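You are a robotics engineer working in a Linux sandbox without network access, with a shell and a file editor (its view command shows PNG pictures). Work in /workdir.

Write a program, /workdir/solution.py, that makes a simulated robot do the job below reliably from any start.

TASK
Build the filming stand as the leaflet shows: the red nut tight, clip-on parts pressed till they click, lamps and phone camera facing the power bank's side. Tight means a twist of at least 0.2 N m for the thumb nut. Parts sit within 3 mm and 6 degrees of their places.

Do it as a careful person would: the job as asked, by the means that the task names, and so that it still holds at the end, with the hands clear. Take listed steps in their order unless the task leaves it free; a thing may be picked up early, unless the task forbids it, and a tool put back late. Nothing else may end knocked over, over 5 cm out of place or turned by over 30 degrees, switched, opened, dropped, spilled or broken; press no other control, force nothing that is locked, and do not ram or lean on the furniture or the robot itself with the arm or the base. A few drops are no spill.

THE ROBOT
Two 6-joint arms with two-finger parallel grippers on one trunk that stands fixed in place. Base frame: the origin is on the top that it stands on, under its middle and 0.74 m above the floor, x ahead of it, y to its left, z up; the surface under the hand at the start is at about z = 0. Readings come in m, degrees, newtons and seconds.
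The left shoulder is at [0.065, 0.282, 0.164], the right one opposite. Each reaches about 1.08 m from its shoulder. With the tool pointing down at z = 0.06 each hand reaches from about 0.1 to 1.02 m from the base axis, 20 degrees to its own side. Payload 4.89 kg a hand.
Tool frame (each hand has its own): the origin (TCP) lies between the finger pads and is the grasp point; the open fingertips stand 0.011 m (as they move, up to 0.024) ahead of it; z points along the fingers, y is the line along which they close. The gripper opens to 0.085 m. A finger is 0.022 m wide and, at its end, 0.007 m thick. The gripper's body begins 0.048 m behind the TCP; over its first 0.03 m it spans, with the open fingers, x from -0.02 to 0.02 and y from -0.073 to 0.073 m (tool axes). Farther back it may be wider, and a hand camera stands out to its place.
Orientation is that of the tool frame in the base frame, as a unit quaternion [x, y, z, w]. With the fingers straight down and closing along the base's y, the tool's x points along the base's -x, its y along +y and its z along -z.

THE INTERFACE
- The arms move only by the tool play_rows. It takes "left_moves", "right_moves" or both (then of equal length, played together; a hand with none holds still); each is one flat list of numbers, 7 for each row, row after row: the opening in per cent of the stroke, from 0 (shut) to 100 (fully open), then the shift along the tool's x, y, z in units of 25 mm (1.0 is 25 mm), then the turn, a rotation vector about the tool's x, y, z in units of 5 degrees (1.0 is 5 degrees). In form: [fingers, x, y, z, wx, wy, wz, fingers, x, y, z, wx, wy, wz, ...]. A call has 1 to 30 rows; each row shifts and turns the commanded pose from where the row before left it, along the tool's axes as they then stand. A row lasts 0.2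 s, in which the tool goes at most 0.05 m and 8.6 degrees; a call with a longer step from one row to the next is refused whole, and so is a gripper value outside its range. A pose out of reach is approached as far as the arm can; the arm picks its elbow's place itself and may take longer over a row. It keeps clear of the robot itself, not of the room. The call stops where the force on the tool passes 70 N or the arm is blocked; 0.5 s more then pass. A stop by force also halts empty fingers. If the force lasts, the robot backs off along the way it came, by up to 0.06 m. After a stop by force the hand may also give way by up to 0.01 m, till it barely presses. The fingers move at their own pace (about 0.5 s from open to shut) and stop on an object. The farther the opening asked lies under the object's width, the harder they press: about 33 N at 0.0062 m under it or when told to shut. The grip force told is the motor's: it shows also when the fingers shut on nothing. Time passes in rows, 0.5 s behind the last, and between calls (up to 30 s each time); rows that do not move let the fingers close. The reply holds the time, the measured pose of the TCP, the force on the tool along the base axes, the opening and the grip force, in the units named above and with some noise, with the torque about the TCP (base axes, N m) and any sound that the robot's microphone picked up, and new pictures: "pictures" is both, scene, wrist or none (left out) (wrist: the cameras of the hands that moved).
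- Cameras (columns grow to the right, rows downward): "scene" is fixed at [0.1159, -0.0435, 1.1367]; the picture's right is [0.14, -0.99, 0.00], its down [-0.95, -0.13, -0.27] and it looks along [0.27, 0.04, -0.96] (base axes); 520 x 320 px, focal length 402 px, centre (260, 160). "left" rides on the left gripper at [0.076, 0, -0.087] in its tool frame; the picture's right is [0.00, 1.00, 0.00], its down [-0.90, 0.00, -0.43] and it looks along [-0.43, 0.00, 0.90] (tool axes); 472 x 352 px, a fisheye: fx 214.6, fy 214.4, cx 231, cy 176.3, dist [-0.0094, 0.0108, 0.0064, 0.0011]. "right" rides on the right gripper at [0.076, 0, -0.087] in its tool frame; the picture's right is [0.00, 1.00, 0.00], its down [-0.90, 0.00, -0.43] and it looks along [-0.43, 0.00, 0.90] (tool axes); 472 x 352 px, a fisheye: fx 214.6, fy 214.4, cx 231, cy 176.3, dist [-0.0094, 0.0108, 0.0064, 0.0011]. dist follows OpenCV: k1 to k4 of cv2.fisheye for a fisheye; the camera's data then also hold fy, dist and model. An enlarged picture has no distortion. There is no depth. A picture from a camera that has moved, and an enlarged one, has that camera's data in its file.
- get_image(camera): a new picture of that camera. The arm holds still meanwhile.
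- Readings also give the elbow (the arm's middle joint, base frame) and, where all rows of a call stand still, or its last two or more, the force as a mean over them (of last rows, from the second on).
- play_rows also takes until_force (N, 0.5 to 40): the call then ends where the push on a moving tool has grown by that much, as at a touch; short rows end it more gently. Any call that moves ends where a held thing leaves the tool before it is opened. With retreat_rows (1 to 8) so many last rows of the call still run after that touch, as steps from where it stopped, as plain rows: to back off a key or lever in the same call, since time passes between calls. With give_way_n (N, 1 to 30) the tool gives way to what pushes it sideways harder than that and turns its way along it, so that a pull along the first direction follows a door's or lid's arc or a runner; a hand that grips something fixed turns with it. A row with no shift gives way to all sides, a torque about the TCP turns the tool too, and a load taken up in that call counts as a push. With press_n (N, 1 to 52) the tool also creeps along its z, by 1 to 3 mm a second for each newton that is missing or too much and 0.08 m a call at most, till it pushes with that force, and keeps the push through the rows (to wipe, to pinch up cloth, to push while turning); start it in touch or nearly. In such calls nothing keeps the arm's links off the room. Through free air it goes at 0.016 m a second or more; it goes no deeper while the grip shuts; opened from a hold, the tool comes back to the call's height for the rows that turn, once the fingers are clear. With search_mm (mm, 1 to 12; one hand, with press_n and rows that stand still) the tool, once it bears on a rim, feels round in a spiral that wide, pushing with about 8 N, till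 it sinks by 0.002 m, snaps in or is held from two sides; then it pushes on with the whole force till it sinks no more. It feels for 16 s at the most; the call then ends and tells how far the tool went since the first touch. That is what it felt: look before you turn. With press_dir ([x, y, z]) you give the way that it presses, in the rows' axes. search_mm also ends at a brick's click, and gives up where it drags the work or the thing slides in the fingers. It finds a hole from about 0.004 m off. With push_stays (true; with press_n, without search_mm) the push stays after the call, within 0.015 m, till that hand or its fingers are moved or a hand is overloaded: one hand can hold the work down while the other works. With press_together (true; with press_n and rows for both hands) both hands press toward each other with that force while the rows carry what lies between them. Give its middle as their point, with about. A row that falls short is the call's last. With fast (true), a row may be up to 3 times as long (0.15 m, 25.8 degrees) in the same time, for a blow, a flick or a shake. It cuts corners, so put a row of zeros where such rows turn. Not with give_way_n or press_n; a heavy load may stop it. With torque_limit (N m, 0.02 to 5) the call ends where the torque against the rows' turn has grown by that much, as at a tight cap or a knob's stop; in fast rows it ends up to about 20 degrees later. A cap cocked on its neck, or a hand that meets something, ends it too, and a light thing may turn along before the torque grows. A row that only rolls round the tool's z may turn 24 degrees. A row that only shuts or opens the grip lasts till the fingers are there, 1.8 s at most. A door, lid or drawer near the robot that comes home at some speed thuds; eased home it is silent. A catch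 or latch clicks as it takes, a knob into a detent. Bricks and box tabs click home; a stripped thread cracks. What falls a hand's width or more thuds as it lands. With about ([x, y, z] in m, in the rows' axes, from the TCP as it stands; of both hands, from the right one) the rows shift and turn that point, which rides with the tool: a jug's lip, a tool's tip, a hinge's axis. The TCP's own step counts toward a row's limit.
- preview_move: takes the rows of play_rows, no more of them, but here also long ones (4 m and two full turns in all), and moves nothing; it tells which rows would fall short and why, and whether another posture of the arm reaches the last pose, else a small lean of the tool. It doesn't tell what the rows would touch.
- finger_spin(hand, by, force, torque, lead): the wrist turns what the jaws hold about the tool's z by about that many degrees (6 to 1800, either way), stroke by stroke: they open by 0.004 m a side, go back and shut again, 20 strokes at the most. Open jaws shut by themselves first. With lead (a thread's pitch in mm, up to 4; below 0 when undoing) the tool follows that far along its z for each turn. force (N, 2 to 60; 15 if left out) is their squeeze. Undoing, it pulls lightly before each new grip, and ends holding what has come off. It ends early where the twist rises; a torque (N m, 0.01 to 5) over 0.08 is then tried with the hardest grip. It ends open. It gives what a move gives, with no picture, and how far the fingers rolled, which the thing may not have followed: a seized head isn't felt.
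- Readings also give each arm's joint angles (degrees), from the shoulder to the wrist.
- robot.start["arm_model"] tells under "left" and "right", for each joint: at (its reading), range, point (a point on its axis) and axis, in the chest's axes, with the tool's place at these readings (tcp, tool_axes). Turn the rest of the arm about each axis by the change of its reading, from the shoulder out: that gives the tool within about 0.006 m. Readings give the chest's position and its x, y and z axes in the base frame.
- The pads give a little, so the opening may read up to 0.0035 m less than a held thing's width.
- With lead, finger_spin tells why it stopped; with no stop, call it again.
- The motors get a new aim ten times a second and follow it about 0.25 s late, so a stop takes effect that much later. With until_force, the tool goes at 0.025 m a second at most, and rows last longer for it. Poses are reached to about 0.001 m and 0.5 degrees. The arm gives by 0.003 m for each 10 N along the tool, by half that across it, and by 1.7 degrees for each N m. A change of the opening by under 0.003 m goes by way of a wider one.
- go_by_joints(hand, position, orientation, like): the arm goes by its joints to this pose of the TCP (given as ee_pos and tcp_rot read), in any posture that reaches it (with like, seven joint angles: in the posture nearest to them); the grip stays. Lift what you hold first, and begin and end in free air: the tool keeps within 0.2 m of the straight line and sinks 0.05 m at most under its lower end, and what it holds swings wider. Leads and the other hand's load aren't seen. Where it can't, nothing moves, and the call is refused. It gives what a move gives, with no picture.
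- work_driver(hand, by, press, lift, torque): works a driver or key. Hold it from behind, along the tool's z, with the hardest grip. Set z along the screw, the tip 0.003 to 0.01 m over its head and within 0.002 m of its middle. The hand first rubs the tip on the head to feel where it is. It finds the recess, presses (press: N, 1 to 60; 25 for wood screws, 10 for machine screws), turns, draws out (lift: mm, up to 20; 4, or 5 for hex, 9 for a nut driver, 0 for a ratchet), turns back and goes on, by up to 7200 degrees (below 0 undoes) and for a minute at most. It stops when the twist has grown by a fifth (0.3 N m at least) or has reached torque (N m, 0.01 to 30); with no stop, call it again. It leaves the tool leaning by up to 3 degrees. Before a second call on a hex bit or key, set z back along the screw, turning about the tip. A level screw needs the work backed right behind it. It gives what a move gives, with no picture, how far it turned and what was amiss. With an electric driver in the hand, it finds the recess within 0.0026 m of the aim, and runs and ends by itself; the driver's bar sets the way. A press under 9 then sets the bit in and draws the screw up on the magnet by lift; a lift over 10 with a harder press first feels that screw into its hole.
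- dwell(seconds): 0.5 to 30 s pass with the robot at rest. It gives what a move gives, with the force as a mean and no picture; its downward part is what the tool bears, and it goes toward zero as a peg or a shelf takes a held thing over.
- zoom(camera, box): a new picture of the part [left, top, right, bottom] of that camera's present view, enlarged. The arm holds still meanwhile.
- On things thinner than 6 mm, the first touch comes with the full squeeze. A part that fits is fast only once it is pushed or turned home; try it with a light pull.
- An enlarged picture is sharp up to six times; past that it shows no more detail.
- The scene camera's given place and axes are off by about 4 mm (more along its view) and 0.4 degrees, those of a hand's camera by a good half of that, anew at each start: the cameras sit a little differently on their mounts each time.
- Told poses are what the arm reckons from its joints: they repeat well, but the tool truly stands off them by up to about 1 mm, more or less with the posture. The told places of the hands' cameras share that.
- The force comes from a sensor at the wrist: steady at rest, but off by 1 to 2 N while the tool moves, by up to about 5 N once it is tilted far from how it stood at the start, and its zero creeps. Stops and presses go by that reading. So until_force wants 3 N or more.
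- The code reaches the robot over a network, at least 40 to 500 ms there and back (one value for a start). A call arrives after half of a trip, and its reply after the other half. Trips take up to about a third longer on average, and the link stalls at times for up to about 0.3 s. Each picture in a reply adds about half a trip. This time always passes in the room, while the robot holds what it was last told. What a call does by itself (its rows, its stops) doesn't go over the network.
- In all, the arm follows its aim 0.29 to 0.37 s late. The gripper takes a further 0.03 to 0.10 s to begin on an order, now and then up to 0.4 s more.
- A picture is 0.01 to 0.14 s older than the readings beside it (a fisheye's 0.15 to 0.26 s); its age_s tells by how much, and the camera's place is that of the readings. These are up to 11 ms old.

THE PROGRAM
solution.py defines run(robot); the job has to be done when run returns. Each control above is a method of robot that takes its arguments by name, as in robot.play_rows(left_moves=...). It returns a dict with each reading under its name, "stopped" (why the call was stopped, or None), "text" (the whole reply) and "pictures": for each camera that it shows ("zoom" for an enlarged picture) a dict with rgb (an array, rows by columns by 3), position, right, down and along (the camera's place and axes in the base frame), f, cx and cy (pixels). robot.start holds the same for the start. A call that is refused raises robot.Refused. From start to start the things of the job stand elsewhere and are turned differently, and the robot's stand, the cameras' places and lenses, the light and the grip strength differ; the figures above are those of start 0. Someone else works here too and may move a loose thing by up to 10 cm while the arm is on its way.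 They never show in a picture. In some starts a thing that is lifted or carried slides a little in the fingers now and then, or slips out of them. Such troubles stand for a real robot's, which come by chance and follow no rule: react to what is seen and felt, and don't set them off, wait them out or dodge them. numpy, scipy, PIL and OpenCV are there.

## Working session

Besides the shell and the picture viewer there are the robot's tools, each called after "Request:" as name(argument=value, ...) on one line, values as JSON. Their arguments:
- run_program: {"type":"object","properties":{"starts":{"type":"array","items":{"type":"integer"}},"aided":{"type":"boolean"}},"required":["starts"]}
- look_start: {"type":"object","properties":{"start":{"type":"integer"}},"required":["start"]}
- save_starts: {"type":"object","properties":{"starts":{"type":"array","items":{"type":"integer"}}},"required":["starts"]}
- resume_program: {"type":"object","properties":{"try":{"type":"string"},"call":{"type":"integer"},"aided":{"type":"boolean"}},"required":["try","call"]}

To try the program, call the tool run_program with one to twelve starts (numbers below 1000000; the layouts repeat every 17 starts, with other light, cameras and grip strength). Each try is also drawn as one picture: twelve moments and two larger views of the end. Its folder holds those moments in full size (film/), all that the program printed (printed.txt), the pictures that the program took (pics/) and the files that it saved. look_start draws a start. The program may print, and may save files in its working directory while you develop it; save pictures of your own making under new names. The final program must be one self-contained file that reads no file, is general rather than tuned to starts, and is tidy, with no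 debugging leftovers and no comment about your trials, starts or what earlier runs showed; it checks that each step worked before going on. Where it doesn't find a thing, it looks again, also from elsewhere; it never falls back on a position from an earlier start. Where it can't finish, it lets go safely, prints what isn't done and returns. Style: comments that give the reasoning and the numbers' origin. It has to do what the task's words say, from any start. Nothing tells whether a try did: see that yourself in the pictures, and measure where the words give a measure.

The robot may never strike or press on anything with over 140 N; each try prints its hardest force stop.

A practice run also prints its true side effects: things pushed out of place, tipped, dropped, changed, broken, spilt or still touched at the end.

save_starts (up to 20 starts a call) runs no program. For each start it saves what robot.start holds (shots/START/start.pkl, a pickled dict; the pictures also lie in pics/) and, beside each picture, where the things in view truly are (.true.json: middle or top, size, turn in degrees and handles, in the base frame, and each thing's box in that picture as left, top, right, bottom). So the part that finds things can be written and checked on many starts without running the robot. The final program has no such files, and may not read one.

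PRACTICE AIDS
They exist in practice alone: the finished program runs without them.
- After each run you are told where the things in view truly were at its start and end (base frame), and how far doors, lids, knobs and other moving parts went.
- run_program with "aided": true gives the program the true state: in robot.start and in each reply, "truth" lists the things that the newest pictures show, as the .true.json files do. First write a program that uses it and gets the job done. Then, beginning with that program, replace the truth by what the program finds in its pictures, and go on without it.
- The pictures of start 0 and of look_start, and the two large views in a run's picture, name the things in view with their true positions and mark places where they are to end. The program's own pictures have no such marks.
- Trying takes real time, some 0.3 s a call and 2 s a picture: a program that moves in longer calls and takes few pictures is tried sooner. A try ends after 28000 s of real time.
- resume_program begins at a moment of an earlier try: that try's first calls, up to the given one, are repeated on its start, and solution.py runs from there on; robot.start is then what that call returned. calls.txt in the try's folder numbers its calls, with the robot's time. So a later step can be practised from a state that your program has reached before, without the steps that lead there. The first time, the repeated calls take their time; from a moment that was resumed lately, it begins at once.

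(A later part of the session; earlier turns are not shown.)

```bash
cd /workdir; cat dev/p6_arm.py dev/p7_eyes.py | head -c 29900
```

```text
# ----------------------------------------------------------------------------
# Moving one arm
# ----------------------------------------------------------------------------

class Arm:
    """One arm: its readings, what it holds, and its moves."""

    def __init__(self, robot, hand):
        self.robot, self.hand = robot, hand
        self.linkage = Linkage(robot.start, hand)
        self.order = STROKE    # the commanded opening
        self.load = None       # the Thing in the fingers
        self.hold = None       # its pose in the tool frame
        self.width = 0.0       # the opening at which it was gripped
        self.sounds = []       # all that was heard during this arm's moves
        self.read(robot.start)
        self.aim = self.T      # the commanded pose, as far as it is known

    def read(self, reply):
        self.reply = reply
        self.T = pose(reply[self.hand + "_ee_pos"],
                      Rotation.from_quat(reply[self.hand + "_tcp_rot"]).as_rotvec())
        self.opening = reply[self.hand + "_opening"]
        self.force = np.array(reply.get(self.hand + "_mean force", reply[self.hand + "_wrist_force"]))
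        self.q = np.delete(reply[self.hand + "_joint angles"], 2) * DEG
        self.twist = np.array(reply[self.hand + "_torque"]) @ -self.T[:3, 2]  # against a turn about the fingers
        self.sounds += str(reply.get("heard", "")).replace(",", " ").split()
        if self.load:
            self.load.T = self.T @ self.hold

    def rows(self, poses):
        """Rows that lead from the commanded pose through these poses."""
        rows, at = [], self.aim
        for T in poses:
            step = inv(at) @ T
            rows.append([100 * self.order / STROKE, *step[:3, 3] / 0.025, *turn_of(step) / (5 * DEG)])
            at = T
        return rows

    def play(self, rows, **options):
        moves = {self.hand + "_moves": [float(v) for row in rows for v in row]}
        self.read(self.robot.play_rows(**moves, **options))
        self.check_load()
        return self.reply

    def check_load(self):
        # Fingers that were told to shut go on shutting once the part is gone.
        gone = "left the" in (self.reply["stopped"] or "")
        if self.load and (gone or self.opening < max(self.width - 0.004, 0.4 * self.width)):
            thing, self.load, self.aim = self.load, None, self.T
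            thing.missing = True
            raise Trouble(f"the {thing.name} slipped out of the fingers")

    def follow(self, poses, step=0.04, settle=2, **options):
        """Go through the poses along straight lines. Still rows at the end let the
        arm, which lags by 0.3 s, come to rest. Returns why it stopped, if it did."""
        path, at = [], self.aim
        for T in poses:
            distance, angle = apart(at, T)
            count = max(1, int(np.ceil(max(distance / step, angle / (8 * DEG)))))
            path += [between(at, T, k / count) for k in range(1, count + 1)]
            at = T
        far = apart(self.aim, at)[0] > 0.02 or len(path) > 5
        path += [at] * settle
        while path:
            # The arm lags, so a call that ends in mid-path would leave a wrong reading.
            stopped = self.play(self.rows(path[:30]), **options)["stopped"]
            self.aim, path = path[:30][-1], path[30:]
            if stopped:
                self.aim = self.T
                return stopped
        if far:
            self.come_to_rest()
            self.aim = self.T
        return None

    def come_to_rest(self):
        """Wait till the arm, which creeps up to its aim for a second or so, stands still."""
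        for _ in range(4):
            before = self.T
            self.play(self.rows([self.aim]))
            if apart(before, self.T)[0] < 0.3 * MM:
                return

    def go(self, poses, step=0.04, settle=2, **options):
        """A move through free air, which has to arrive."""
        stopped = self.follow(poses, step, settle, **options)
        distance, angle = apart(self.T, poses[-1])
        if stopped or distance > 0.008 or angle > 4 * DEG:
            self.aim = self.T
            raise Trouble(f"the {self.hand} arm fell short by {distance / MM:.0f} mm ({stopped})")

    def home_in(self, goal, point, tolerance):
        """Bring a point of the tool frame over its place at the goal. The joints
        stick on steps under 1 mm, so each correction goes by way of a small hop."""
        self.go([goal], step=0.01, settle=1)
        for _ in range(6):
            error = apply(goal, point) - apply(self.T, point)
            if np.hypot(*error[:2]) < tolerance:
                return
            target = moved(self.aim, 0.6 * error)
            self.follow([moved(target, (0.0015, 0.0015, 0.003)), target], settle=2)

    def push(self, depth, force):
        """Sink by up to this depth, till the force grows by so much; the push then
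        eases off. At 5 mm a second, the arm's lag adds no more than 5 N to it."""
        return self.follow([raised(self.aim, -depth)], step=MM, until_force=force)

    def roll(self, angle, step, lead=0.0, **options):
        """Turn about the fingers in steps of this size, advancing by the lead for each turn."""
        angles = np.linspace(0, angle, int(np.ceil(abs(angle) / step)) + 1)[1:]
        poses = [self.aim @ flat(0, 0, lead * a / (2 * np.pi), a) for a in angles]
        stopped = self.play(self.rows(poses + poses[-1:] * 2), **options)["stopped"]
        self.aim = self.T if stopped else poses[-1]
        return stopped

    def set_fingers(self, opening):
        self.order = float(np.clip(opening, 0, STROKE))
        self.play(self.rows([self.aim]))

    def preview(self, poses):
        """What the robot itself says of a path (30 rows at most)."""
        picks = np.unique(np.linspace(0, len(poses) - 1, 30).round().astype(int))
        moves = [float(v) for row in self.rows([poses[k] for k in picks]) for v in row]
        return self.robot.preview_move(**{self.hand + "_moves": moves})["text"]

    def reaches(self, poses):
        return "fall short" not in self.preview(poses)


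# ----------------------------------------------------------------------------
# Keeping clear: of the things, the table, the post and the other arm
# ----------------------------------------------------------------------------

LINK_GAP = 0.008    # kept round the links, whose outline is known to about 5 mm
TRAVEL_GAP = 0.018  # kept round the gripper and its load in transit, where corners are cut
ARM_GAP = 0.015     # kept between the arms
# How many balls stand for each link: base, shoulder, upper arm, elbow, forearm, three of the wrist
BALLS = (4, 4, 12, 4, 13, 6, 5, 5)
LINK_OF_BALL = np.repeat(np.arange(len(BALLS)), BALLS)
SHARE_OF_BALL = np.concatenate([np.linspace(0, 1, n) for n in BALLS])[:, None]


def ball_gap(a, b):
    """The least gap between two sets of balls (rows of x, y, z, radius)."""
    return (cdist(a[:, :3], b[:, :3]) - a[:, 3:] - b[:, 3]).min()


class Posture:
    """An arm with its tool at a pose: balls along the links, and points on the
    gripper and on its load. q is None where the pose is out of reach."""

    def __init__(self, arm, T, opening, load=None, hold=None, q=None):
        self.T = T
        self.q = arm.linkage.joints(T) if q is None else q
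        if self.q is None:
            return
        _, ends, radii = arm.linkage.forward(self.q)
        ends = ends[LINK_OF_BALL]
        self.links = np.column_stack([ends[:, 0] + SHARE_OF_BALL * (ends[:, 1] - ends[:, 0]), radii[LINK_OF_BALL]])
        self.hand = apply(T, gripper(round(opening / MM))[1])
        self.cargo = apply(T @ hold, load.skin) if load else np.zeros((0, 3))
        points = np.vstack([self.hand[::7], self.cargo[::7]])
        self.tool = np.column_stack([points, np.full(len(points), 0.006)])
        self.balls = np.vstack([self.links, self.tool])
        # The gap between the arm's two ends
        self.own_gap = ball_gap(np.vstack([self.links[LINK_OF_BALL > 4], self.tool]), self.links[LINK_OF_BALL < 3])


def shape_gap(shape, T, points, radii=0.0, within=0.05):
    """The least gap between a shape and points or balls; no more than 'within' is told."""
    local = apply(inv(T), points)
    radii = np.broadcast_to(radii, len(points))
    near = (np.abs(local - shape.centre) - (shape.high - shape.centre)).max(1) - radii < within
    return min(within, (shape.distance(local[near]) - radii[near]).min()) if near.any() else within


class Room:
    """Both arms and all things, and ways for an arm to go between them."""

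    def __init__(self, robot):
        self.robot = robot
        self.arms = {hand: Arm(robot, hand) for hand in HANDS}
        self.things = {name: Thing(name) for name in NAMES}
        # The shoulders hang low enough to sweep the column over, so they swing no
        # farther out than they stood until it has been looked for.
        self.least_swing = {arm: arm.q[0] - 2 * DEG for arm in self.arms.values()}

    def other(self, arm):
        return self.arms["left" if arm.hand == "right" else "right"]

    def around(self, *skip):
        """(shape, pose) of each thing whose place is known, but for these."""
        return [(t.shape, t.T) for t in self.things.values() if not t.missing and t not in skip]

    def standing(self, *skip):
        return self.around(*skip, *(arm.load for arm in self.arms.values()))

    def family(self, thing):
        """A thing and all that is mounted on it."""
        family = [thing]
        for name in STEPS:
            if self.things[name].host in family:
                family.append(self.things[name])
        return family

    def whole(self, thing):
        """These as one thing."""
        whole = Thing(*(member.name for member in self.family(thing)))
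        whole.T = thing.T
        return whole

    def shift(self, thing, T):
        """Note a thing's new pose; what is mounted on it goes with it."""
        for member in self.family(thing)[1:]:
            member.T = T @ inv(thing.T) @ member.T
        thing.T, thing.missing = T, False

    def posture(self, arm, T=None):
        """The arm as it stands, or with its tool at T."""
        opening = arm.width if arm.load else max(arm.opening, arm.order)
        if T is None:
            return Posture(arm, arm.T, opening, arm.load, arm.hold, arm.q)
        return Posture(arm, T, opening, arm.load, arm.hold)

    def gap(self, arm, posture, things):
        """The gap round the gripper and its load; negative where they or
        a link would touch anything but the other arm's moving links."""
        if posture.q is None or posture.q[0] < self.least_swing.get(arm, -np.pi):
            return -1.0
        links = posture.links
        moving, reach = links[LINK_OF_BALL > 0], posture.balls
        base = self.other(arm).linkage.base
        other_base = np.array([[base[0], base[1], z, 0.066] for z in (0, 0.06, 0.12, 0.18)])
        # The wall stands behind the leaflet, and other furniture beyond the table's ends.
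        if (min(posture.own_gap, ball_gap(reach, other_base), (moving[:, 2] - moving[:, 3]).min()) < LINK_GAP
                or ball_gap(posture.tool, links[LINK_OF_BALL == 4]) < 0
                or (reach[:, 0] + reach[:, 3]).max() > 0.76 or (abs(reach[:, 1]) + reach[:, 3]).max() > 0.78):
            return -1.0
        points = np.vstack([posture.hand, posture.cargo])
        least = min(0.05, points[:, 2].min())
        # The shoulder touches things about 2 cm before its housing seems to.
        radii = moving[:, 3] + 0.022 * (LINK_OF_BALL[LINK_OF_BALL > 0] == 1)
        for shape, T in things + POST:
            to = apply(T, shape.centre)
            if (np.linalg.norm(moving[:, :3] - to, axis=1) - radii).min() < shape.reach + LINK_GAP:
                need = LINK_GAP if shape.high[2] + T[2, 3] > 0.085 else 0.0
                left = shape_gap(shape, T, moving[:, :3], radii, LINK_GAP)
                # An arm that stands closer than that already may still move away.
                if left < need and left < shape_gap(shape, T, self.posture(arm).links[LINK_OF_BALL > 0, :3], radii) - MM:
                    return -1.0
            if np.linalg.norm(to - posture.T[:3, 3]) < shape.reach + 0.25:
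                least = min(least, shape_gap(shape, T, points, within=least))
                if least <= 0:
                    return -1.0
        return least

    def sweep(self, arm, start, end):
        """Poses from start to end with the joints turning evenly, which keeps them
        within their ranges and bows the path round the arm's base."""
        a, b = arm.linkage.joints(start), arm.linkage.joints(end)
        if a is None or b is None:
            return None
        count = int(max(apart(start, end)[0] / 0.03, np.abs(b - a).max() / (7 * DEG))) + 1
        poses = []
        for s in np.linspace(0, 1, count + 1):
            T = arm.linkage.forward(a + s * (b - a))[0]
            T[2, 3] = (1 - s) * start[2, 3] + s * end[2, 3]
            poses.append(T)
        return poses

    def allows(self, arm, T):
        """Whether the robot's own guard, which keeps the hand 1 to 4 cm off the arm's
        base and the post, lets the tool come down to a pose, with 4 mm to spare."""
        posture = self.posture(arm, T)
        if posture.q is None:
            return False
        post = min(shape_gap(shape, at, posture.balls[:, :3], posture.balls[:, 3]) for shape, at in POST)
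        bases = [np.array([[*other.linkage.base, 0.066]]) for other in self.arms.values()]
        if min(posture.own_gap, post, ball_gap(posture.tool, np.vstack(bases))) > 0.045:
            return True
        near = T @ pose((0, 0, -0.1))
        across = self.sweep(arm, arm.T, raised(near, max(0, 0.35 - near[2, 3]))) or []
        towards = arm.linkage.base if posture.own_gap < post else np.zeros(3)
        path = across[::3] + across[-1:] + [near, T, moved(T, 0.004 * unit((towards - T[:3, 3]) * (1, 1, 0)))]
        return "robot's body" not in arm.preview(path)

    def routes(self, arm, goal):
        """Clear paths to the goal, each with the poses at which it was checked. First come
        those that go up, across and down, the lowest first; then roundabout ones."""
        start, things, dice = arm.T, self.standing(), np.random.default_rng(1)
        ends = [self.posture(arm), self.posture(arm, goal)]
        if self.gap(arm, ends[1], things) < 0.5 * MM:
            return
        # Someone may have moved a loose part, so the way leads over all of them.
        floor = 0.022 + max([0.07] + [self.things[name].shape.high[2] for name in STEPS if not self.things[name].host])
        lows = [p.T[2, 3] + floor - np.vstack([p.hand, p.cargo])[:, 2].min() for p in ends]
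        if apart(start, goal)[0] < 0.04:
            lows = [min(start[2, 3], goal[2, 3])] * 2

        def climb(T, height, slant):
            """Straight up or, by the slant's share, back along the fingers."""
            way = (0, 0, 1 - slant) - slant * T[:3, 2]
            return [moved(T, way * dz / max(way[2], 0.4)) for dz in np.linspace(0, max(height - T[2, 3], 0), 6)[1:]]

        def clear(poses, need):
            return all(self.gap(arm, self.posture(arm, T), things) >= need for T in poses)

        def roundabout():
            roll = np.interp(dice.random(), (0, 1), (ends[0].q[5], ends[1].q[5]))
            via = self.pose_by_base(arm, *dice.uniform((0, 0.25, 0.25), (70 * DEG, 0.55, 0.5)), roll)
            return np.add(lows, dice.exponential(0.05, 2)), dice.integers(0, 3, 2) / 2, [via]

        plain = [((height, height), (0, 0), []) for height in np.arange(max(lows), 0.56, 0.03)]
        for heights, slants, vias in plain + [roundabout() for _ in range(60)]:
            up, down = climb(start, heights[0], slants[0]), climb(goal, heights[1], slants[1])[::-1] + [goal]
            stops = up[-1:] + vias + down[:1]
            legs = [self.sweep(arm, a, b) for a, b in zip(stops, stops[1:])]
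            if None in legs:
                continue
            across = sum(legs, [])
            if clear(up[-1:] + down[:1] + across[::2], TRAVEL_GAP) and clear(up + down, 0.5 * MM):
                # A repeated pose is a still row, which keeps the corner from being cut.
                yield up[-1:] * 2 + across[1:] + down[:1] + [goal], up + across + down

    @staticmethod
    def pose_by_base(arm, swing, out, height, roll):
        """The tool pointing down, with the arm swung inwards and its wrist rolled so far."""
        link = arm.linkage
        local = apply(flat(0, 0, 0, swing), (out, link.offset, 0)) * link.mirror
        return tool_down((*(link.base + local)[:2], height), (swing - roll) * link.mirror[1])

    def parks(self, arm, balls):
        """Poses at which the arm is out of the way of these balls, the roomiest first."""
        roll, things, found = np.clip(arm.q[5], -160 * DEG, 160 * DEG), self.standing(), []
        for height, out, swing in itertools.product((0.45, 0.65), (0.4, 0.26), (-20, 0, -45, 20, 45, 70)):
            posture = self.posture(arm, self.pose_by_base(arm, swing * DEG, out, height, roll))
            if self.gap(arm, posture, things) > TRAVEL_GAP:
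                found.append((min(ball_gap(posture.balls, balls), 0.07), posture.T))
        return [T for gap, T in sorted(found, key=lambda pair: -pair[0]) if gap > ARM_GAP + 0.01]

    def has_room(self, arm, postures):
        """Whether the other arm could stand clear of these postures."""
        other, balls = self.other(arm), np.vstack([p.balls for p in postures])
        return ball_gap(self.posture(other).balls, balls) > ARM_GAP + 0.01 or bool(self.parks(other, balls))

    def make_way(self, arm, poses, need=ARM_GAP):
        """Park the other arm if it is in the way of the tool at these poses; False if it can't be."""
        other, postures = self.other(arm), [self.posture(arm, T) for T in poses]
        here = self.posture(arm).balls
        balls = np.vstack([p.balls for p in postures if p.q is not None])
        if ball_gap(self.posture(other).balls, balls) > need:
            return True
        for park in self.parks(other, np.vstack([balls, here]))[:3]:
            for path, checked in itertools.islice(self.routes(other, park), 3):
                if all(ball_gap(self.posture(other, T).balls, here) > ARM_GAP for T in checked) and other.reaches(path):
                    other.go(path)
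                    return True
        return False

    def travel(self, arm, goal, then=()):
        """Take the tool to the goal. 'then' holds the poses that come after it,
        for which the other arm has to make way as well."""
        other, then = self.other(arm), list(then)
        for retreat in (False, True) if all(self.allows(arm, T) for T in [goal] + then[-1:]) else ():
            # Where the arms block each other, this one first draws back to its own side.
            if retreat and not self.park(arm):
                break
            for k, (path, checked) in zip(range(24), self.routes(arm, goal)):
                poses = checked[::2] + [goal] + then
                if k in (0, 6):
                    free = self.make_way(arm, poses)
                else:
                    balls = self.posture(other).balls
                    free = all(p.q is None or ball_gap(p.balls, balls) > ARM_GAP for p in (self.posture(arm, T) for T in poses))
                if free and arm.reaches(path + then):
                    self.descend(arm, path)
                    return
        raise NoWay(f"the {arm.hand} arm finds no clear way to {np.round(goal[:3, 3], 2)}")

    @staticmethod
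    def descend(arm, path):
        """Follow a route. A load comes down the last 8 cm gently, in case the stand has been moved."""
        if not arm.load:
            return arm.go(path, step=0.045)
        drop = max(apart(*path[-2:])[0], 0.08)
        arm.go(path[:-1] + [between(path[-1], path[-2], 0.08 / drop)], step=0.035, settle=1)
        arm.go(path[-1:], step=0.005, until_force=10)

    def park(self, arm):
        """Take the arm up to its own side, past the other one; False if there is no way."""
        balls = self.posture(self.other(arm)).balls
        for park in self.parks(arm, balls)[:3]:
            for path, checked in self.routes(arm, park):
                if all(ball_gap(self.posture(arm, T).balls, balls) > ARM_GAP for T in checked) and arm.reaches(path):
                    arm.go(path, step=0.035)
                    return True
        return False


# ----------------------------------------------------------------------------
# Taking pictures
# ----------------------------------------------------------------------------

class Eyes:
    """The two hand cameras. mounts holds each one's true pose in its told frame."""

    def __init__(self, room):
        self.room, self.robot = room, room.robot
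        self.lenses = self.robot.start["pictures"]
        self.mounts = {hand: np.eye(4) for hand in HANDS}
        self.in_tool = {hand: inv(arm.T) @ camera_pose(self.lenses[hand]) for hand, arm in room.arms.items()}

    def screens(self):
        """The robot's own parts, as shapes that may hide something."""
        screens = list(POST)
        for arm in self.room.arms.values():
            screens.append((gripper(round(min(arm.opening, STROKE) / MM))[0], arm.T))
            screens.append((Shape([disc(0, 0, 76, 0, 25, "dark")]), flat(*arm.linkage.base[:2])))
            _, ends, radii = arm.linkage.forward(arm.q)
            for (a, b), radius in zip(ends, radii / MM + 4):
                z = unit(b - a)
                turn = unit(np.cross((0, 0, 1), z) + (1e-9, 0, 0)) * np.arccos(np.clip(z[2], -1, 1))
                length = np.linalg.norm(b - a) / MM
                # The last link ends at the gripper; its end must not swallow the hand's camera.
                beyond = 0 if np.linalg.norm(b - arm.T[:3, 3]) < 0.16 else radius
                screens.append((Shape([disc(0, 0, radius, -0.5 * radius, length + beyond, "dark")]), pose(a, turn)))
        return screens

    def take(self, camera, window):
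        picture = self.robot.zoom(camera=camera, box=[int(round(v)) for v in window])["pictures"]["zoom"]
        # The told places of tool and camera drift apart by up to 1 mm with the posture.
        # What counts is where things are from the tool, so the camera's is taken from that.
        tool = apply(camera_pose(picture), inv(self.in_tool[camera])[:3, 3])
        told = moved(camera_pose(picture), self.room.arms[camera].T[:3, 3] - tool)
        return View(picture, told @ self.mounts[camera], self.screens())

    def raw_pixels(self, camera, points):
        """Where points lie in a camera's whole picture; the fisheyes are
        equidistant to within 1 per cent, which is enough to frame a part."""
        lens = self.lenses[camera]
        local = apply(inv(self.room.arms[camera].T @ self.in_tool[camera]), points)
        angle = np.arctan2(np.hypot(local[:, :1], local[:, 1:2]), local[:, 2:])
        return unit(local[:, :2]) * angle * lens["f"] + (lens["cx"], lens["cy"])

    def close_up(self, camera, points, border=6):
        """An enlarged picture that frames the points."""
        size = np.array(self.lenses[camera]["rgb"].shape[1::-1])
        pixels = self.raw_pixels(camera, np.asarray(points))
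        low, high = np.clip(pixels.min(0) - border, 0, size), np.clip(pixels.max(0) + border, 0, size)
        # Past six times there is no more detail; past 50 degrees a flat picture is too stretched.
        half = np.clip((high - low) / 2, size.min() / 10, 130)
        middle = np.clip((low + high) / 2, half, size - half)
        return self.take(camera, [*(middle - half), *(middle + half)])

    def calibrate(self, arm):
        """Find the camera's true place, some 2 mm off the told one, by the pale strip that
        it sees on the side of each open fingertip; False if these can't be made out."""
        y = arm.opening / MM / 2
        strips = Shape([box(10.9, 11, *sorted((way * (y + 1.87), way * (y + 6.92))), -26.9, 7.1, "pale", 0)
                        for way in (-1, 1)], spacing=1.0)
        views = [self.close_up(arm.hand, apply(arm.T, [low, high]), 22) for low, high in zip(strips.lo, strips.hi)]
        for view in views:
            view.screens = []
        # The rubber's edges beside the strips can be mistaken for theirs, so several distances are tried.
        ray = unit(arm.T[:3, 3] - views[0].eye)
        free = freedoms(arm.T, x=0.005, y=0.006, z=0.004, rx=0.01, ry=0.01, rz=0.01)
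        fit = max((Fit(strips, moved(arm.T, d * MM * ray), views, free) for d in range(-8, 9, 4)), key=lambda f: f.score)
        if fit.score < 0.8:
            return False
        seen = inv(views[0].T) @ fit.T
        self.mounts[arm.hand] = self.mounts[arm.hand] @ inv(views[0].T) @ arm.T @ inv(seen)
        return True
```

```bash
cd /workdir; cat dev/p8_find.py dev/p9_scout.py dev/q1_plan.py | head -c 29900
```

```text
# ----------------------------------------------------------------------------
# Finding a thing whose place is not known
# ----------------------------------------------------------------------------

CELL = 0.0025
TABLE = (0.0, -0.58, 0.72, 0.58)  # the part of the table that is searched: x and y, from and to


def tint_maps(tint, views, others, area, levels):
    """Maps of the area at these heights: the share of the views that see the
    tint there. Only where a thing of that tint really is do all views agree."""
    size = tuple(int((area[k + 2] - area[k]) / CELL) for k in (0, 1))
    sums = np.zeros((len(levels), size[1], size[0], 2), np.float32)
    for view in views:
        valid = view.open_table(others)
        layers = cv2.GaussianBlur(np.dstack([view.tints[tint] / np.float32(255) * valid, valid]),
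                                  (0, 0), 0.4 * CELL * view.f / view.eye[2])
        lens = np.array([[view.f, 0, view.centre[0]], [0, view.f, view.centre[1]], [0, 0, 1]])
        for total, z in zip(sums, levels):
            plane = np.array([[CELL, 0, area[0]], [0, CELL, area[1]], [0, 0, z], [0, 0, 1]])
            total += cv2.warpPerspective(layers, lens @ inv(view.T)[:3] @ plane, size,
                                         flags=cv2.INTER_LINEAR | cv2.WARP_INVERSE_MAP)
    return (sums[..., 0] / (sums[..., 1] + 0.25)) ** 2


def sightings(shape, rest, views, others, area, yaws, count):
    """The poses (rest, turned by one of the yaws and shifted) at which the shape
    is best filled by its main tint while a band round it is free of it."""
    tint = shape.tints[0]
    body = Shape([s for s in shape.solids if s["tint"] == tint])
    heights = apply(rest, body.skin(0.02))[:, 2]
    levels = np.linspace(heights.min() + 0.003, heights.max() - 0.002, 2 + int(np.ptp(heights) / 0.018))
    maps = tint_maps(tint, views, others, area, levels)
    middle = apply(rest, body.centre) * (1, 1, 0)
    half = int((body.reach + 0.016) / CELL)
    across = np.stack(np.meshgrid(*[np.arange(-half, half + 1) * CELL] * 2), -1).reshape(-1, 2)
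    local = apply(inv(rest), np.vstack([np.column_stack([across + middle[:2], np.full(len(across), z)]) for z in levels]))
    depth = body.distance(local)
    # The mark of bare metal spreads beyond it; of print, only the paper round it counts.
    gap = 0.008 if tint == "metal" else 0.004
    inside, band = depth < 0.5 * CELL, (depth > gap) & (depth < gap + 0.008)
    if tint == "ink":
        band &= abs(local[:, 2]) < 0.003
    kernels = (inside / inside.sum() - band / band.sum()).astype(np.float32).reshape(len(levels), 2 * half + 1, -1)
    best, turned = np.zeros(maps.shape[1:]), np.zeros(maps.shape[1:])
    # The step moves the shape's far end by 6 mm.
    for yaw in np.arange(*yaws, 0.006 / body.reach):
        spin = cv2.getRotationMatrix2D((half, half), -yaw / DEG, 1)
        score = sum(cv2.filter2D(m, -1, cv2.warpAffine(k, spin, k.shape), borderType=cv2.BORDER_CONSTANT)
                    for m, k in zip(maps, kernels))
        turned[score > best] = yaw
        best = np.maximum(best, score)
    found = []
    while len(found) < count and best.max() > max([0.05] + [0.5 * s for s, _ in found]):
        row, column = np.unravel_index(best.argmax(), best.shape)
        place = flat(area[0] + column * CELL, area[1] + row * CELL, 0, turned[row, column])
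        found.append((best[row, column], place @ pose(-middle) @ rest))
        cv2.circle(best, (int(column), int(row)), 8, 0, -1)
    return found


def likeness(shape, T, views, others=()):
    """0 to 1: how well the pictures show each of the shape's tints where it should be."""
    skin, shares = shape.skin(0.004), {}
    points = apply(T, skin)
    for view in views:
        pixels = view.project(points)
        seen = view.inside(pixels)
        seen[seen] = ~view.blocked(points[seen], others)
        if seen.any():
            eye = apply(inv(T), view.eye)
            depth, solid = shape.first_hit(eye, skin[seen], 0.0)
            # Points near the outline are left out: a ray must pass through 1.5 mm of the thing.
            solid_enough = np.isfinite(depth) & np.isfinite(shape.first_hit(eye, skin[seen], 0.7 * MM)[0])
            for tint in set(shape.tints[solid[solid_enough]]):
                at = pixels[seen][solid_enough & (shape.tints[solid] == tint)]
                shares.setdefault(tint, []).extend(sample(view.tints[tint], at) / 255)
    weights = [min(len(values), 20) for values in shares.values()]
    return np.average([np.mean(values) for values in shares.values()], weights=weights) if shares else 0.0


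def settle(thing, T, views, others, span):
    """The fit of a thing that stands or lies near the pose T."""
    shape = thing.shape
    axes = flat(*apply(T, shape.centre), yaw_of(T))
    spans = dict(x=span, y=span)
    if not (shape.round.all() and abs(T[2, 2]) > 0.9):
        spans["rz"] = min(span / shape.reach, 15 * DEG)
    if thing.kind != "bar":
        return Fit(shape, T, views, freedoms(axes, **spans, z=0.0004), others, searched=len(spans))
    # The bar may lie askew, half on its rest.
    slant = dict(z=0.004, rx=8 * DEG, ry=2 * DEG)
    for first, then in ((spans, slant), (slant, spans), (spans, slant)):
        fit = Fit(shape, T, views, freedoms(axes, **first, **then), others)
        T = fit.T
    return fit


def locate(thing, views, others, area=TABLE):
    """The likeliest pose of the thing in these pictures, and its merit (0 to 1)."""
    shape, tint = thing.shape, thing.shape.tints[0]
    alike = [(s, T) for s, T in others if s.tints[0] in (tint, "ink")]
    yaws, turns = (0, np.pi), (0, np.pi)
    if thing.kind == "leaflet":  # it stands at the back and faces the robot
        area, yaws, turns = (0.45, *area[1:]), (-130 * DEG, -50 * DEG), (0,)
    elif shape.round.all():
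        yaws, turns = (0, 1e-6), (0,)
    elif thing.kind == "column":
        yaws, turns = (0, 1e-6), np.arange(0, 90, 15) * DEG
    rests = RESTS.get(thing.kind, [np.eye(4)])
    best = (0.0, None)
    for score, T in sightings(shape, rests[0], views, alike, area, yaws, 4):
        near = [v for v in views if v.inside(v.project(apply(T, shape.centre)), -shape.reach * v.f / v.eye[2])]
        for turn, rest in itertools.product(turns, rests):
            start = turned(T @ inv(rests[0]) @ rest, turn, shape.centre)
            fit = settle(thing, start, near, others, 0.007)
            merit = fit.score * likeness(shape, fit.T, near, others) * min(1.0, score / 0.3)
            best = max(best, (merit, fit.T), key=lambda pair: pair[0])
    return best


# ----------------------------------------------------------------------------
# Looking for things and measuring them
# ----------------------------------------------------------------------------

FOUND = 0.24  # the merit from which a find counts: true ones get 0.3 to 0.8, look-alikes under 0.2
SHARP = 0.4   # the same for the support of a fit in a close-up
# Large things first, since what they hide and what they explain helps with the small ones
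SEARCH_ORDER = ("leaflet", "foot", "bar", "block", "bar rest", "left lamp", "right lamp", "cradle", "microphone",
                "power bank", "nut", "windshield", "phone", "blue filter", "orange filter", "column")
# Six patches that cover the table, each small enough for one undistorted picture
TILES = [np.array([(x + a * 0.18, y + b * 0.2, 0.03) for a in (-1, 0, 1) for b in (-1, 0, 1)])
         for x in (0.19, 0.53) for y in (-0.37, 0, 0.37)]


class Scout:
    """Keeps the room's things where the hand cameras show them."""

    def __init__(self, room):
        self.room, self.eyes = room, Eyes(room)

    @staticmethod
    def lookout(at):
        """A tool pose there whose camera faces the middle of the table."""
        return tool_down(at, 0, np.arctan2(0.38 - at[0], 0.55) - 10 * DEG)

    def overview(self, unsure):
        """Pictures of the table: by each hand of its own side, and by both of the whole.
        The unsure arms first look at their fingertips again, now against another background."""
        room, views = self.room, []
        homes = {arm: self.lookout(room.pose_by_base(arm, arm.q[0], 0.42, 0.44, 0)[:3, 3]) for arm in room.arms.values()}
        for arm, home in homes.items():
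            arm.go([raised(arm.T, max(0, 0.40 - arm.T[2, 3])), home])
            room.least_swing[arm] = min(room.least_swing[arm], arm.q[0] - 2 * DEG)
            if arm in unsure:
                self.eyes.calibrate(arm)
        for arm in homes:
            views += [self.eyes.close_up(arm.hand, tile, 0) for tile in TILES if tile[4, 1] * arm.linkage.base[1] >= 0]
        for arm, spot in zip(homes, ((0.28, 0.04, 0.42), (0.49, -0.02, 0.44))):
            if self.visit(arm, self.lookout(spot)):
                views += [self.eyes.close_up(arm.hand, tile, 0) for tile in TILES]
                self.visit(arm, homes[arm])
        return views

    def survey(self):
        room = self.room
        unsure = [arm for arm in room.arms.values() if not self.eyes.calibrate(arm)]
        views = self.overview(unsure)
        for name in SEARCH_ORDER:
            self.spot(room.things[name], views)
        for name in ("column", "foot", *STEPS):
            if room.things[name].missing:
                self.find(room.things[name])
            room.least_swing = {}

    def visit(self, arm, T):
        """Go to a place to look from, if there is a clear way."""
        if self.room.gap(arm, self.room.posture(arm, T), self.room.standing()) < TRAVEL_GAP:
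            return False
        try:
            self.room.travel(arm, T)
        except NoWay:
            return False
        return True

    def spot(self, thing, views, area=TABLE):
        merit, T = locate(thing, views, self.room.around(thing), area)
        if merit >= FOUND:
            self.room.shift(thing, T)
        return merit >= FOUND

    def circle(self, centre):
        """Pictures of the table within 17 cm of a point, from up to three sides."""
        patch = np.array([(centre[0] + a, centre[1] + b, 0.03) for a in (-0.17, 0, 0.17) for b in (-0.17, 0, 0.17)])
        arms = sorted(self.room.arms.values(), key=lambda arm: (arm.load is not None, -centre[1] * arm.linkage.base[1]))
        views = []
        for side in (0, 120, -120):
            for arm, height, turn in itertools.product(arms, (0.27, 0.34), (0, 40, -40)):
                if self.visit(arm, flat(*centre, 0, (side + turn) * DEG) @ tool_down((-0.055, 0, height), 0, 15 * DEG)):
                    views.append(self.eyes.close_up(arm.hand, patch, 0))
                    break
        return views

    def find(self, thing):
        """Look for a missing thing: about its last place first, then all over the table."""
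        centres = [tile[4, :2] for tile in TILES]
        if thing.T is not None:
            centres.sort(key=lambda centre: np.linalg.norm(centre - thing.centre[:2]))
            centres.insert(0, thing.centre[:2])
        for centre in centres:
            views = self.circle(centre)
            if views and self.spot(thing, views, (*np.maximum(centre - 0.24, TABLE[:2]), *np.minimum(centre + 0.24, TABLE[2:]))):
                return
        raise Lost(f"the {thing.name} is nowhere to be seen")

    def look(self, arm, thing, focus):
        """Close-ups of a thing about a point of it: of a large one a wide and a narrow one."""
        distance = np.linalg.norm(thing.points - focus, axis=1)
        reaches = (0.13, 0.035) if thing.shape.reach > 0.09 else (0.13,)
        return [self.eyes.close_up(arm.hand, thing.points[distance < reach]) for reach in reaches]

    def fit(self, thing, views, axes=None, searched=3, **spans):
        """Fit a thing to pictures, within these spans of its noted pose: along and
        about the given axes, or else the level ones that lie along the thing."""
        axes = pose(thing.centre, (0, 0, yaw_of(thing.T)) if axes is None else turn_of(axes))
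        if thing.shape.round.all() and abs(axes[:3, 2] @ thing.T[:3, 2]) > 0.9:
            searched -= "rz" in list(spans)[:searched]
            spans.pop("rz", None)
        noted = self.room.things[thing.name]
        others = self.room.around(*([thing] if thing is noted else self.room.family(noted)))
        return Fit(thing.shape, thing.T, views, freedoms(axes, **spans), others, searched)

    def confirm(self, arm, thing, focus=None):
        """Set a standing thing's pose right by a close look; False if it isn't there. A mounted
        part is found first as one with the bar or the foot, whose many edges rule out mix-ups."""
        base = thing
        while base.host and base.name != "bar":
            base = base.host
        whole = self.room.whole(base)
        views = self.look(arm, whole, thing.centre if focus is None else focus)
        spans = dict(x=0.006, y=0.006, rz=min(0.006 / whole.shape.reach, 12 * DEG), z=0.0005)
        if base.kind == "bar":  # it may lie askew on its rest, and has some play on the column
            spans.update(rz=4 * DEG, z=0.002, rx=3 * DEG, ry=1 * DEG)
        fit = self.fit(whole, views, **spans)
        if fit.support < SHARP:
            return False
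        self.room.shift(base, fit.T)
        if base is not thing:
            fit = self.fit(thing, views[-1:], x=0.0015, y=0.0015, rz=2 * DEG, z=0.0003)
            if fit.support >= SHARP:
                self.room.shift(thing, fit.T)
        return True

    def look_in_hand(self, arm):
        """Note how the held part sits; False if it can't be made out.

        One picture tells distance badly (1 to 2 mm), so the hold that follows from
        the grip stays unless the part has slid and another fits clearly better."""
        thing, views = arm.load, self.look(arm, arm.load, arm.load.centre)
        kept = self.fit(thing, views, arm.T, x=0.6 * MM, y=0.4 * MM, z=0.2 * MM, ry=0.2 * DEG)
        free = self.fit(thing, views, arm.T, 4, x=0.008, z=0.008, ry=12 * DEG, y=0.6 * MM, rx=0.5 * DEG, rz=0.5 * DEG)
        best = free if free.score > kept.score + 0.12 else kept
        if best.score >= SHARP:
            arm.hold, thing.T = inv(arm.T) @ best.T, best.T
        return best.score >= SHARP


# ----------------------------------------------------------------------------
# Choosing a hand and a grip
# ----------------------------------------------------------------------------

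# For each part, the best first: the direction of the closing line (0: along the part's y),
# the width there and the place (x, y, the fingers' lowest height) of the grip, in mm. The
# heights leave 2 mm or more over the rim, rail or walls that stand round the mounted part.
GRIPS = {
    "power bank": [(0, 44, (0, 0, 9))],
    "column": [(0, 36, (0, 0, 98)), (0, 20, (0, 0, 60))],
    "bar": [(0, 56, (0, 0, 1.5)), (0, 56, (0, 0, 3)), (0, 56, (0, 0, 4.5))],
    "nut": [(0, 27, (0, 0, 4.5))],
    "microphone": [(0, 16, (0, 0, 42))],
    "cradle": [(0, 20, (0, 0, 14))],
    "lamp": [(90, 54, (0, 0, 38)), (0, 26, (0, 0, 44))],
    "windshield": [(0, 32, (0, 0, 8))],
    "blue filter": [(0, 3, (0, 0, 53))],
    "orange filter": [(0, 3, (0, 0, 53))],
    "phone": [(0, 8, (0, 0, 36))],
}
# In how many turns about its z a part is the same; the round ones are tried every 30 degrees.
TURNS = {"power bank": 2, "column": 4, "nut": 12, "microphone": 12, "cradle": 2, "windshield": 12,
         "blue filter": 2, "orange filter": 2}
STAND_OFF = 0.07  # this far behind the grip, the hand's camera looks straight at the part
LIFT = 0.03       # takes a part out of the block's 18 mm deep slots


def opened(width):
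    """The opening for a part of this width: 6 mm a side to spare, many times a close look's
    error; half of that at the bar, which may lie askew with one edge on the table."""
    return width + (0.006 if width > 0.055 else 0.012)


class Grip:
    """A way to hold a part: G is the tool's pose in the part's frame."""

    def __init__(self, heading, width, place, tilt, cost):
        self.width, self.tilt, self.cost = width * MM, tilt, cost
        # The grip's place is 8 mm up the pads; tilted, their 11 mm wide corner hangs lowest.
        middle = (np.array(place) + (0, 0, 8 * np.cos(tilt) + 11 * abs(np.sin(tilt)))) * MM
        self.G = tool_down(middle, heading * DEG, tilt) @ pose((0, 0, 8 * MM - fingertip(self.width)))


@functools.cache
def grips(kind):
    """All grips at which nothing but the pads touches the part, the plainest first."""
    flips = (0,) if kind in TURNS else (0, 180)
    tried = [Grip(heading + flip, width, place, tilt * DEG, rank + abs(tilt) / 15)
             for rank, (heading, width, place) in enumerate(GRIPS[kind])
             for flip in flips for tilt in range(-90, 91, 15)]
    free = [g for g in tried if shape_gap(SHAPES[kind], inv(g.G), gripper(round(g.width / MM) + 3)[1]) > MM]
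    return sorted(free, key=lambda g: g.cost)


def likenesses(thing, T):
    """The poses in which a thing looks and fits as it does at T."""
    count = TURNS.get(thing.kind, 1)
    return [T @ flat(0, 0, 0, 2 * np.pi * k / count) for k in range(count)]


def backed(T, by):
    return T @ pose((0, 0, -by))


def access(room, arm, thing, T, G, width, lift):
    """The least gap round the hand when it comes to the thing at T (or leaves it) along
    the fingers, and when it lifts it (or lowers it) by so much. G is the tool's pose on it."""
    at, others = T @ G, room.standing(thing)
    least = 0.01
    stages = [(backed(at, d), opened(width), others + [(thing.shape, T)]) for d in (0, STAND_OFF, 0.015, 0.04)]
    stages += [(raised(at, h), width, others) for h in (0, lift, lift / 2)]
    for tool, opening, things in stages:
        least = min(least, room.gap(arm, Posture(arm, tool, opening), things))
        if least < 0.8 * MM:
            return -1.0
    # From there the part has to get away, straight up or back along the fingers.
    ways = [[move(raised(at, lift), d) for d in (0.03, 0.06)] for move in (raised, backed)]
    free = any(all(room.gap(arm, Posture(arm, tool, width, thing, inv(G)), others) > 0.002 for tool in way) for way in ways)
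    return least if free else -1.0


def berths(room, arm, thing, T, G, width, lift):
    """Those of the poses like T at which the hand has access to the thing, as (effort, pose, joints).
    Room round the fingers counts most, then a posture well within the joints' ranges."""
    found = []
    for S in likenesses(thing, T):
        gap = access(room, arm, thing, S, G, width, lift)
        if gap > 0:
            q = arm.linkage.joints(S @ G)
            found.append((abs(q[5]) / 2 + 1.5 * abs(q[0]) - gap / MM, S, q))
    return found


def roomy(room, arm, tool, width):
    """Whether the robot's body and the other arm leave room for a grip with the tool at this pose."""
    postures = [Posture(arm, backed(tool, d), opened(width)) for d in (0, STAND_OFF)]
    return room.has_room(arm, postures) and room.allows(arm, tool)


def plans(room, thing, source, goal, lift, most=np.inf):
    """Ways to take a thing from one pose to another in one grip that costs no more than
    the most, the best first: (arm, grip, its pose at the source, at the goal)."""
    known = {}

    def has_room(arm, grip, T):
        key = arm, grip, T.tobytes()
        if key not in known:
            known[key] = roomy(room, arm, T @ grip.G, grip.width)
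        return known[key]

    for _, group in itertools.groupby([g for g in grips(thing.kind) if g.cost <= most], key=lambda g: g.cost):
        found = []
        for grip, arm in itertools.product(group, room.arms.values()):
            starts = berths(room, arm, thing, source, grip.G, grip.width, LIFT)
            ends = berths(room, arm, thing, goal, grip.G, grip.width, lift) if starts else []
            found += [(a + b + np.abs(qa - qb).max(), arm, grip, A, B)
                      for (a, A, qa), (b, B, qb) in itertools.product(starts, ends)]
        for _, arm, grip, A, B in sorted(found, key=lambda plan: plan[0]):
            if has_room(arm, grip, A) and has_room(arm, grip, B):
                yield arm, grip, A, B


def free_spots(room, thing, keep_clear):
    """Upright poses on the open table for a thing, the roomiest first. keep_clear
    holds points that will be taken later."""
    points = np.vstack([keep_clear] + [t.points for t in room.things.values() if not t.missing and t is not thing])
    points = points[::3] * (1, 1, 0) + (0, 0, 0.002)
    found = []
    for x, y in itertools.product(np.arange(0.24, 0.57, 0.04), np.arange(-0.44, 0.45, 0.04)):
        for yaw in np.arange(0, 360 / TURNS.get(thing.kind, 1), 45):
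            T = flat(x, y, 0, yaw * DEG)
            found.append((shape_gap(thing.shape, T, points, within=0.09) - 0.03 * np.hypot(x - 0.42, y), T))
    return [T for merit, T in sorted(found, key=lambda pair: -pair[0]) if merit > 0.01]
```

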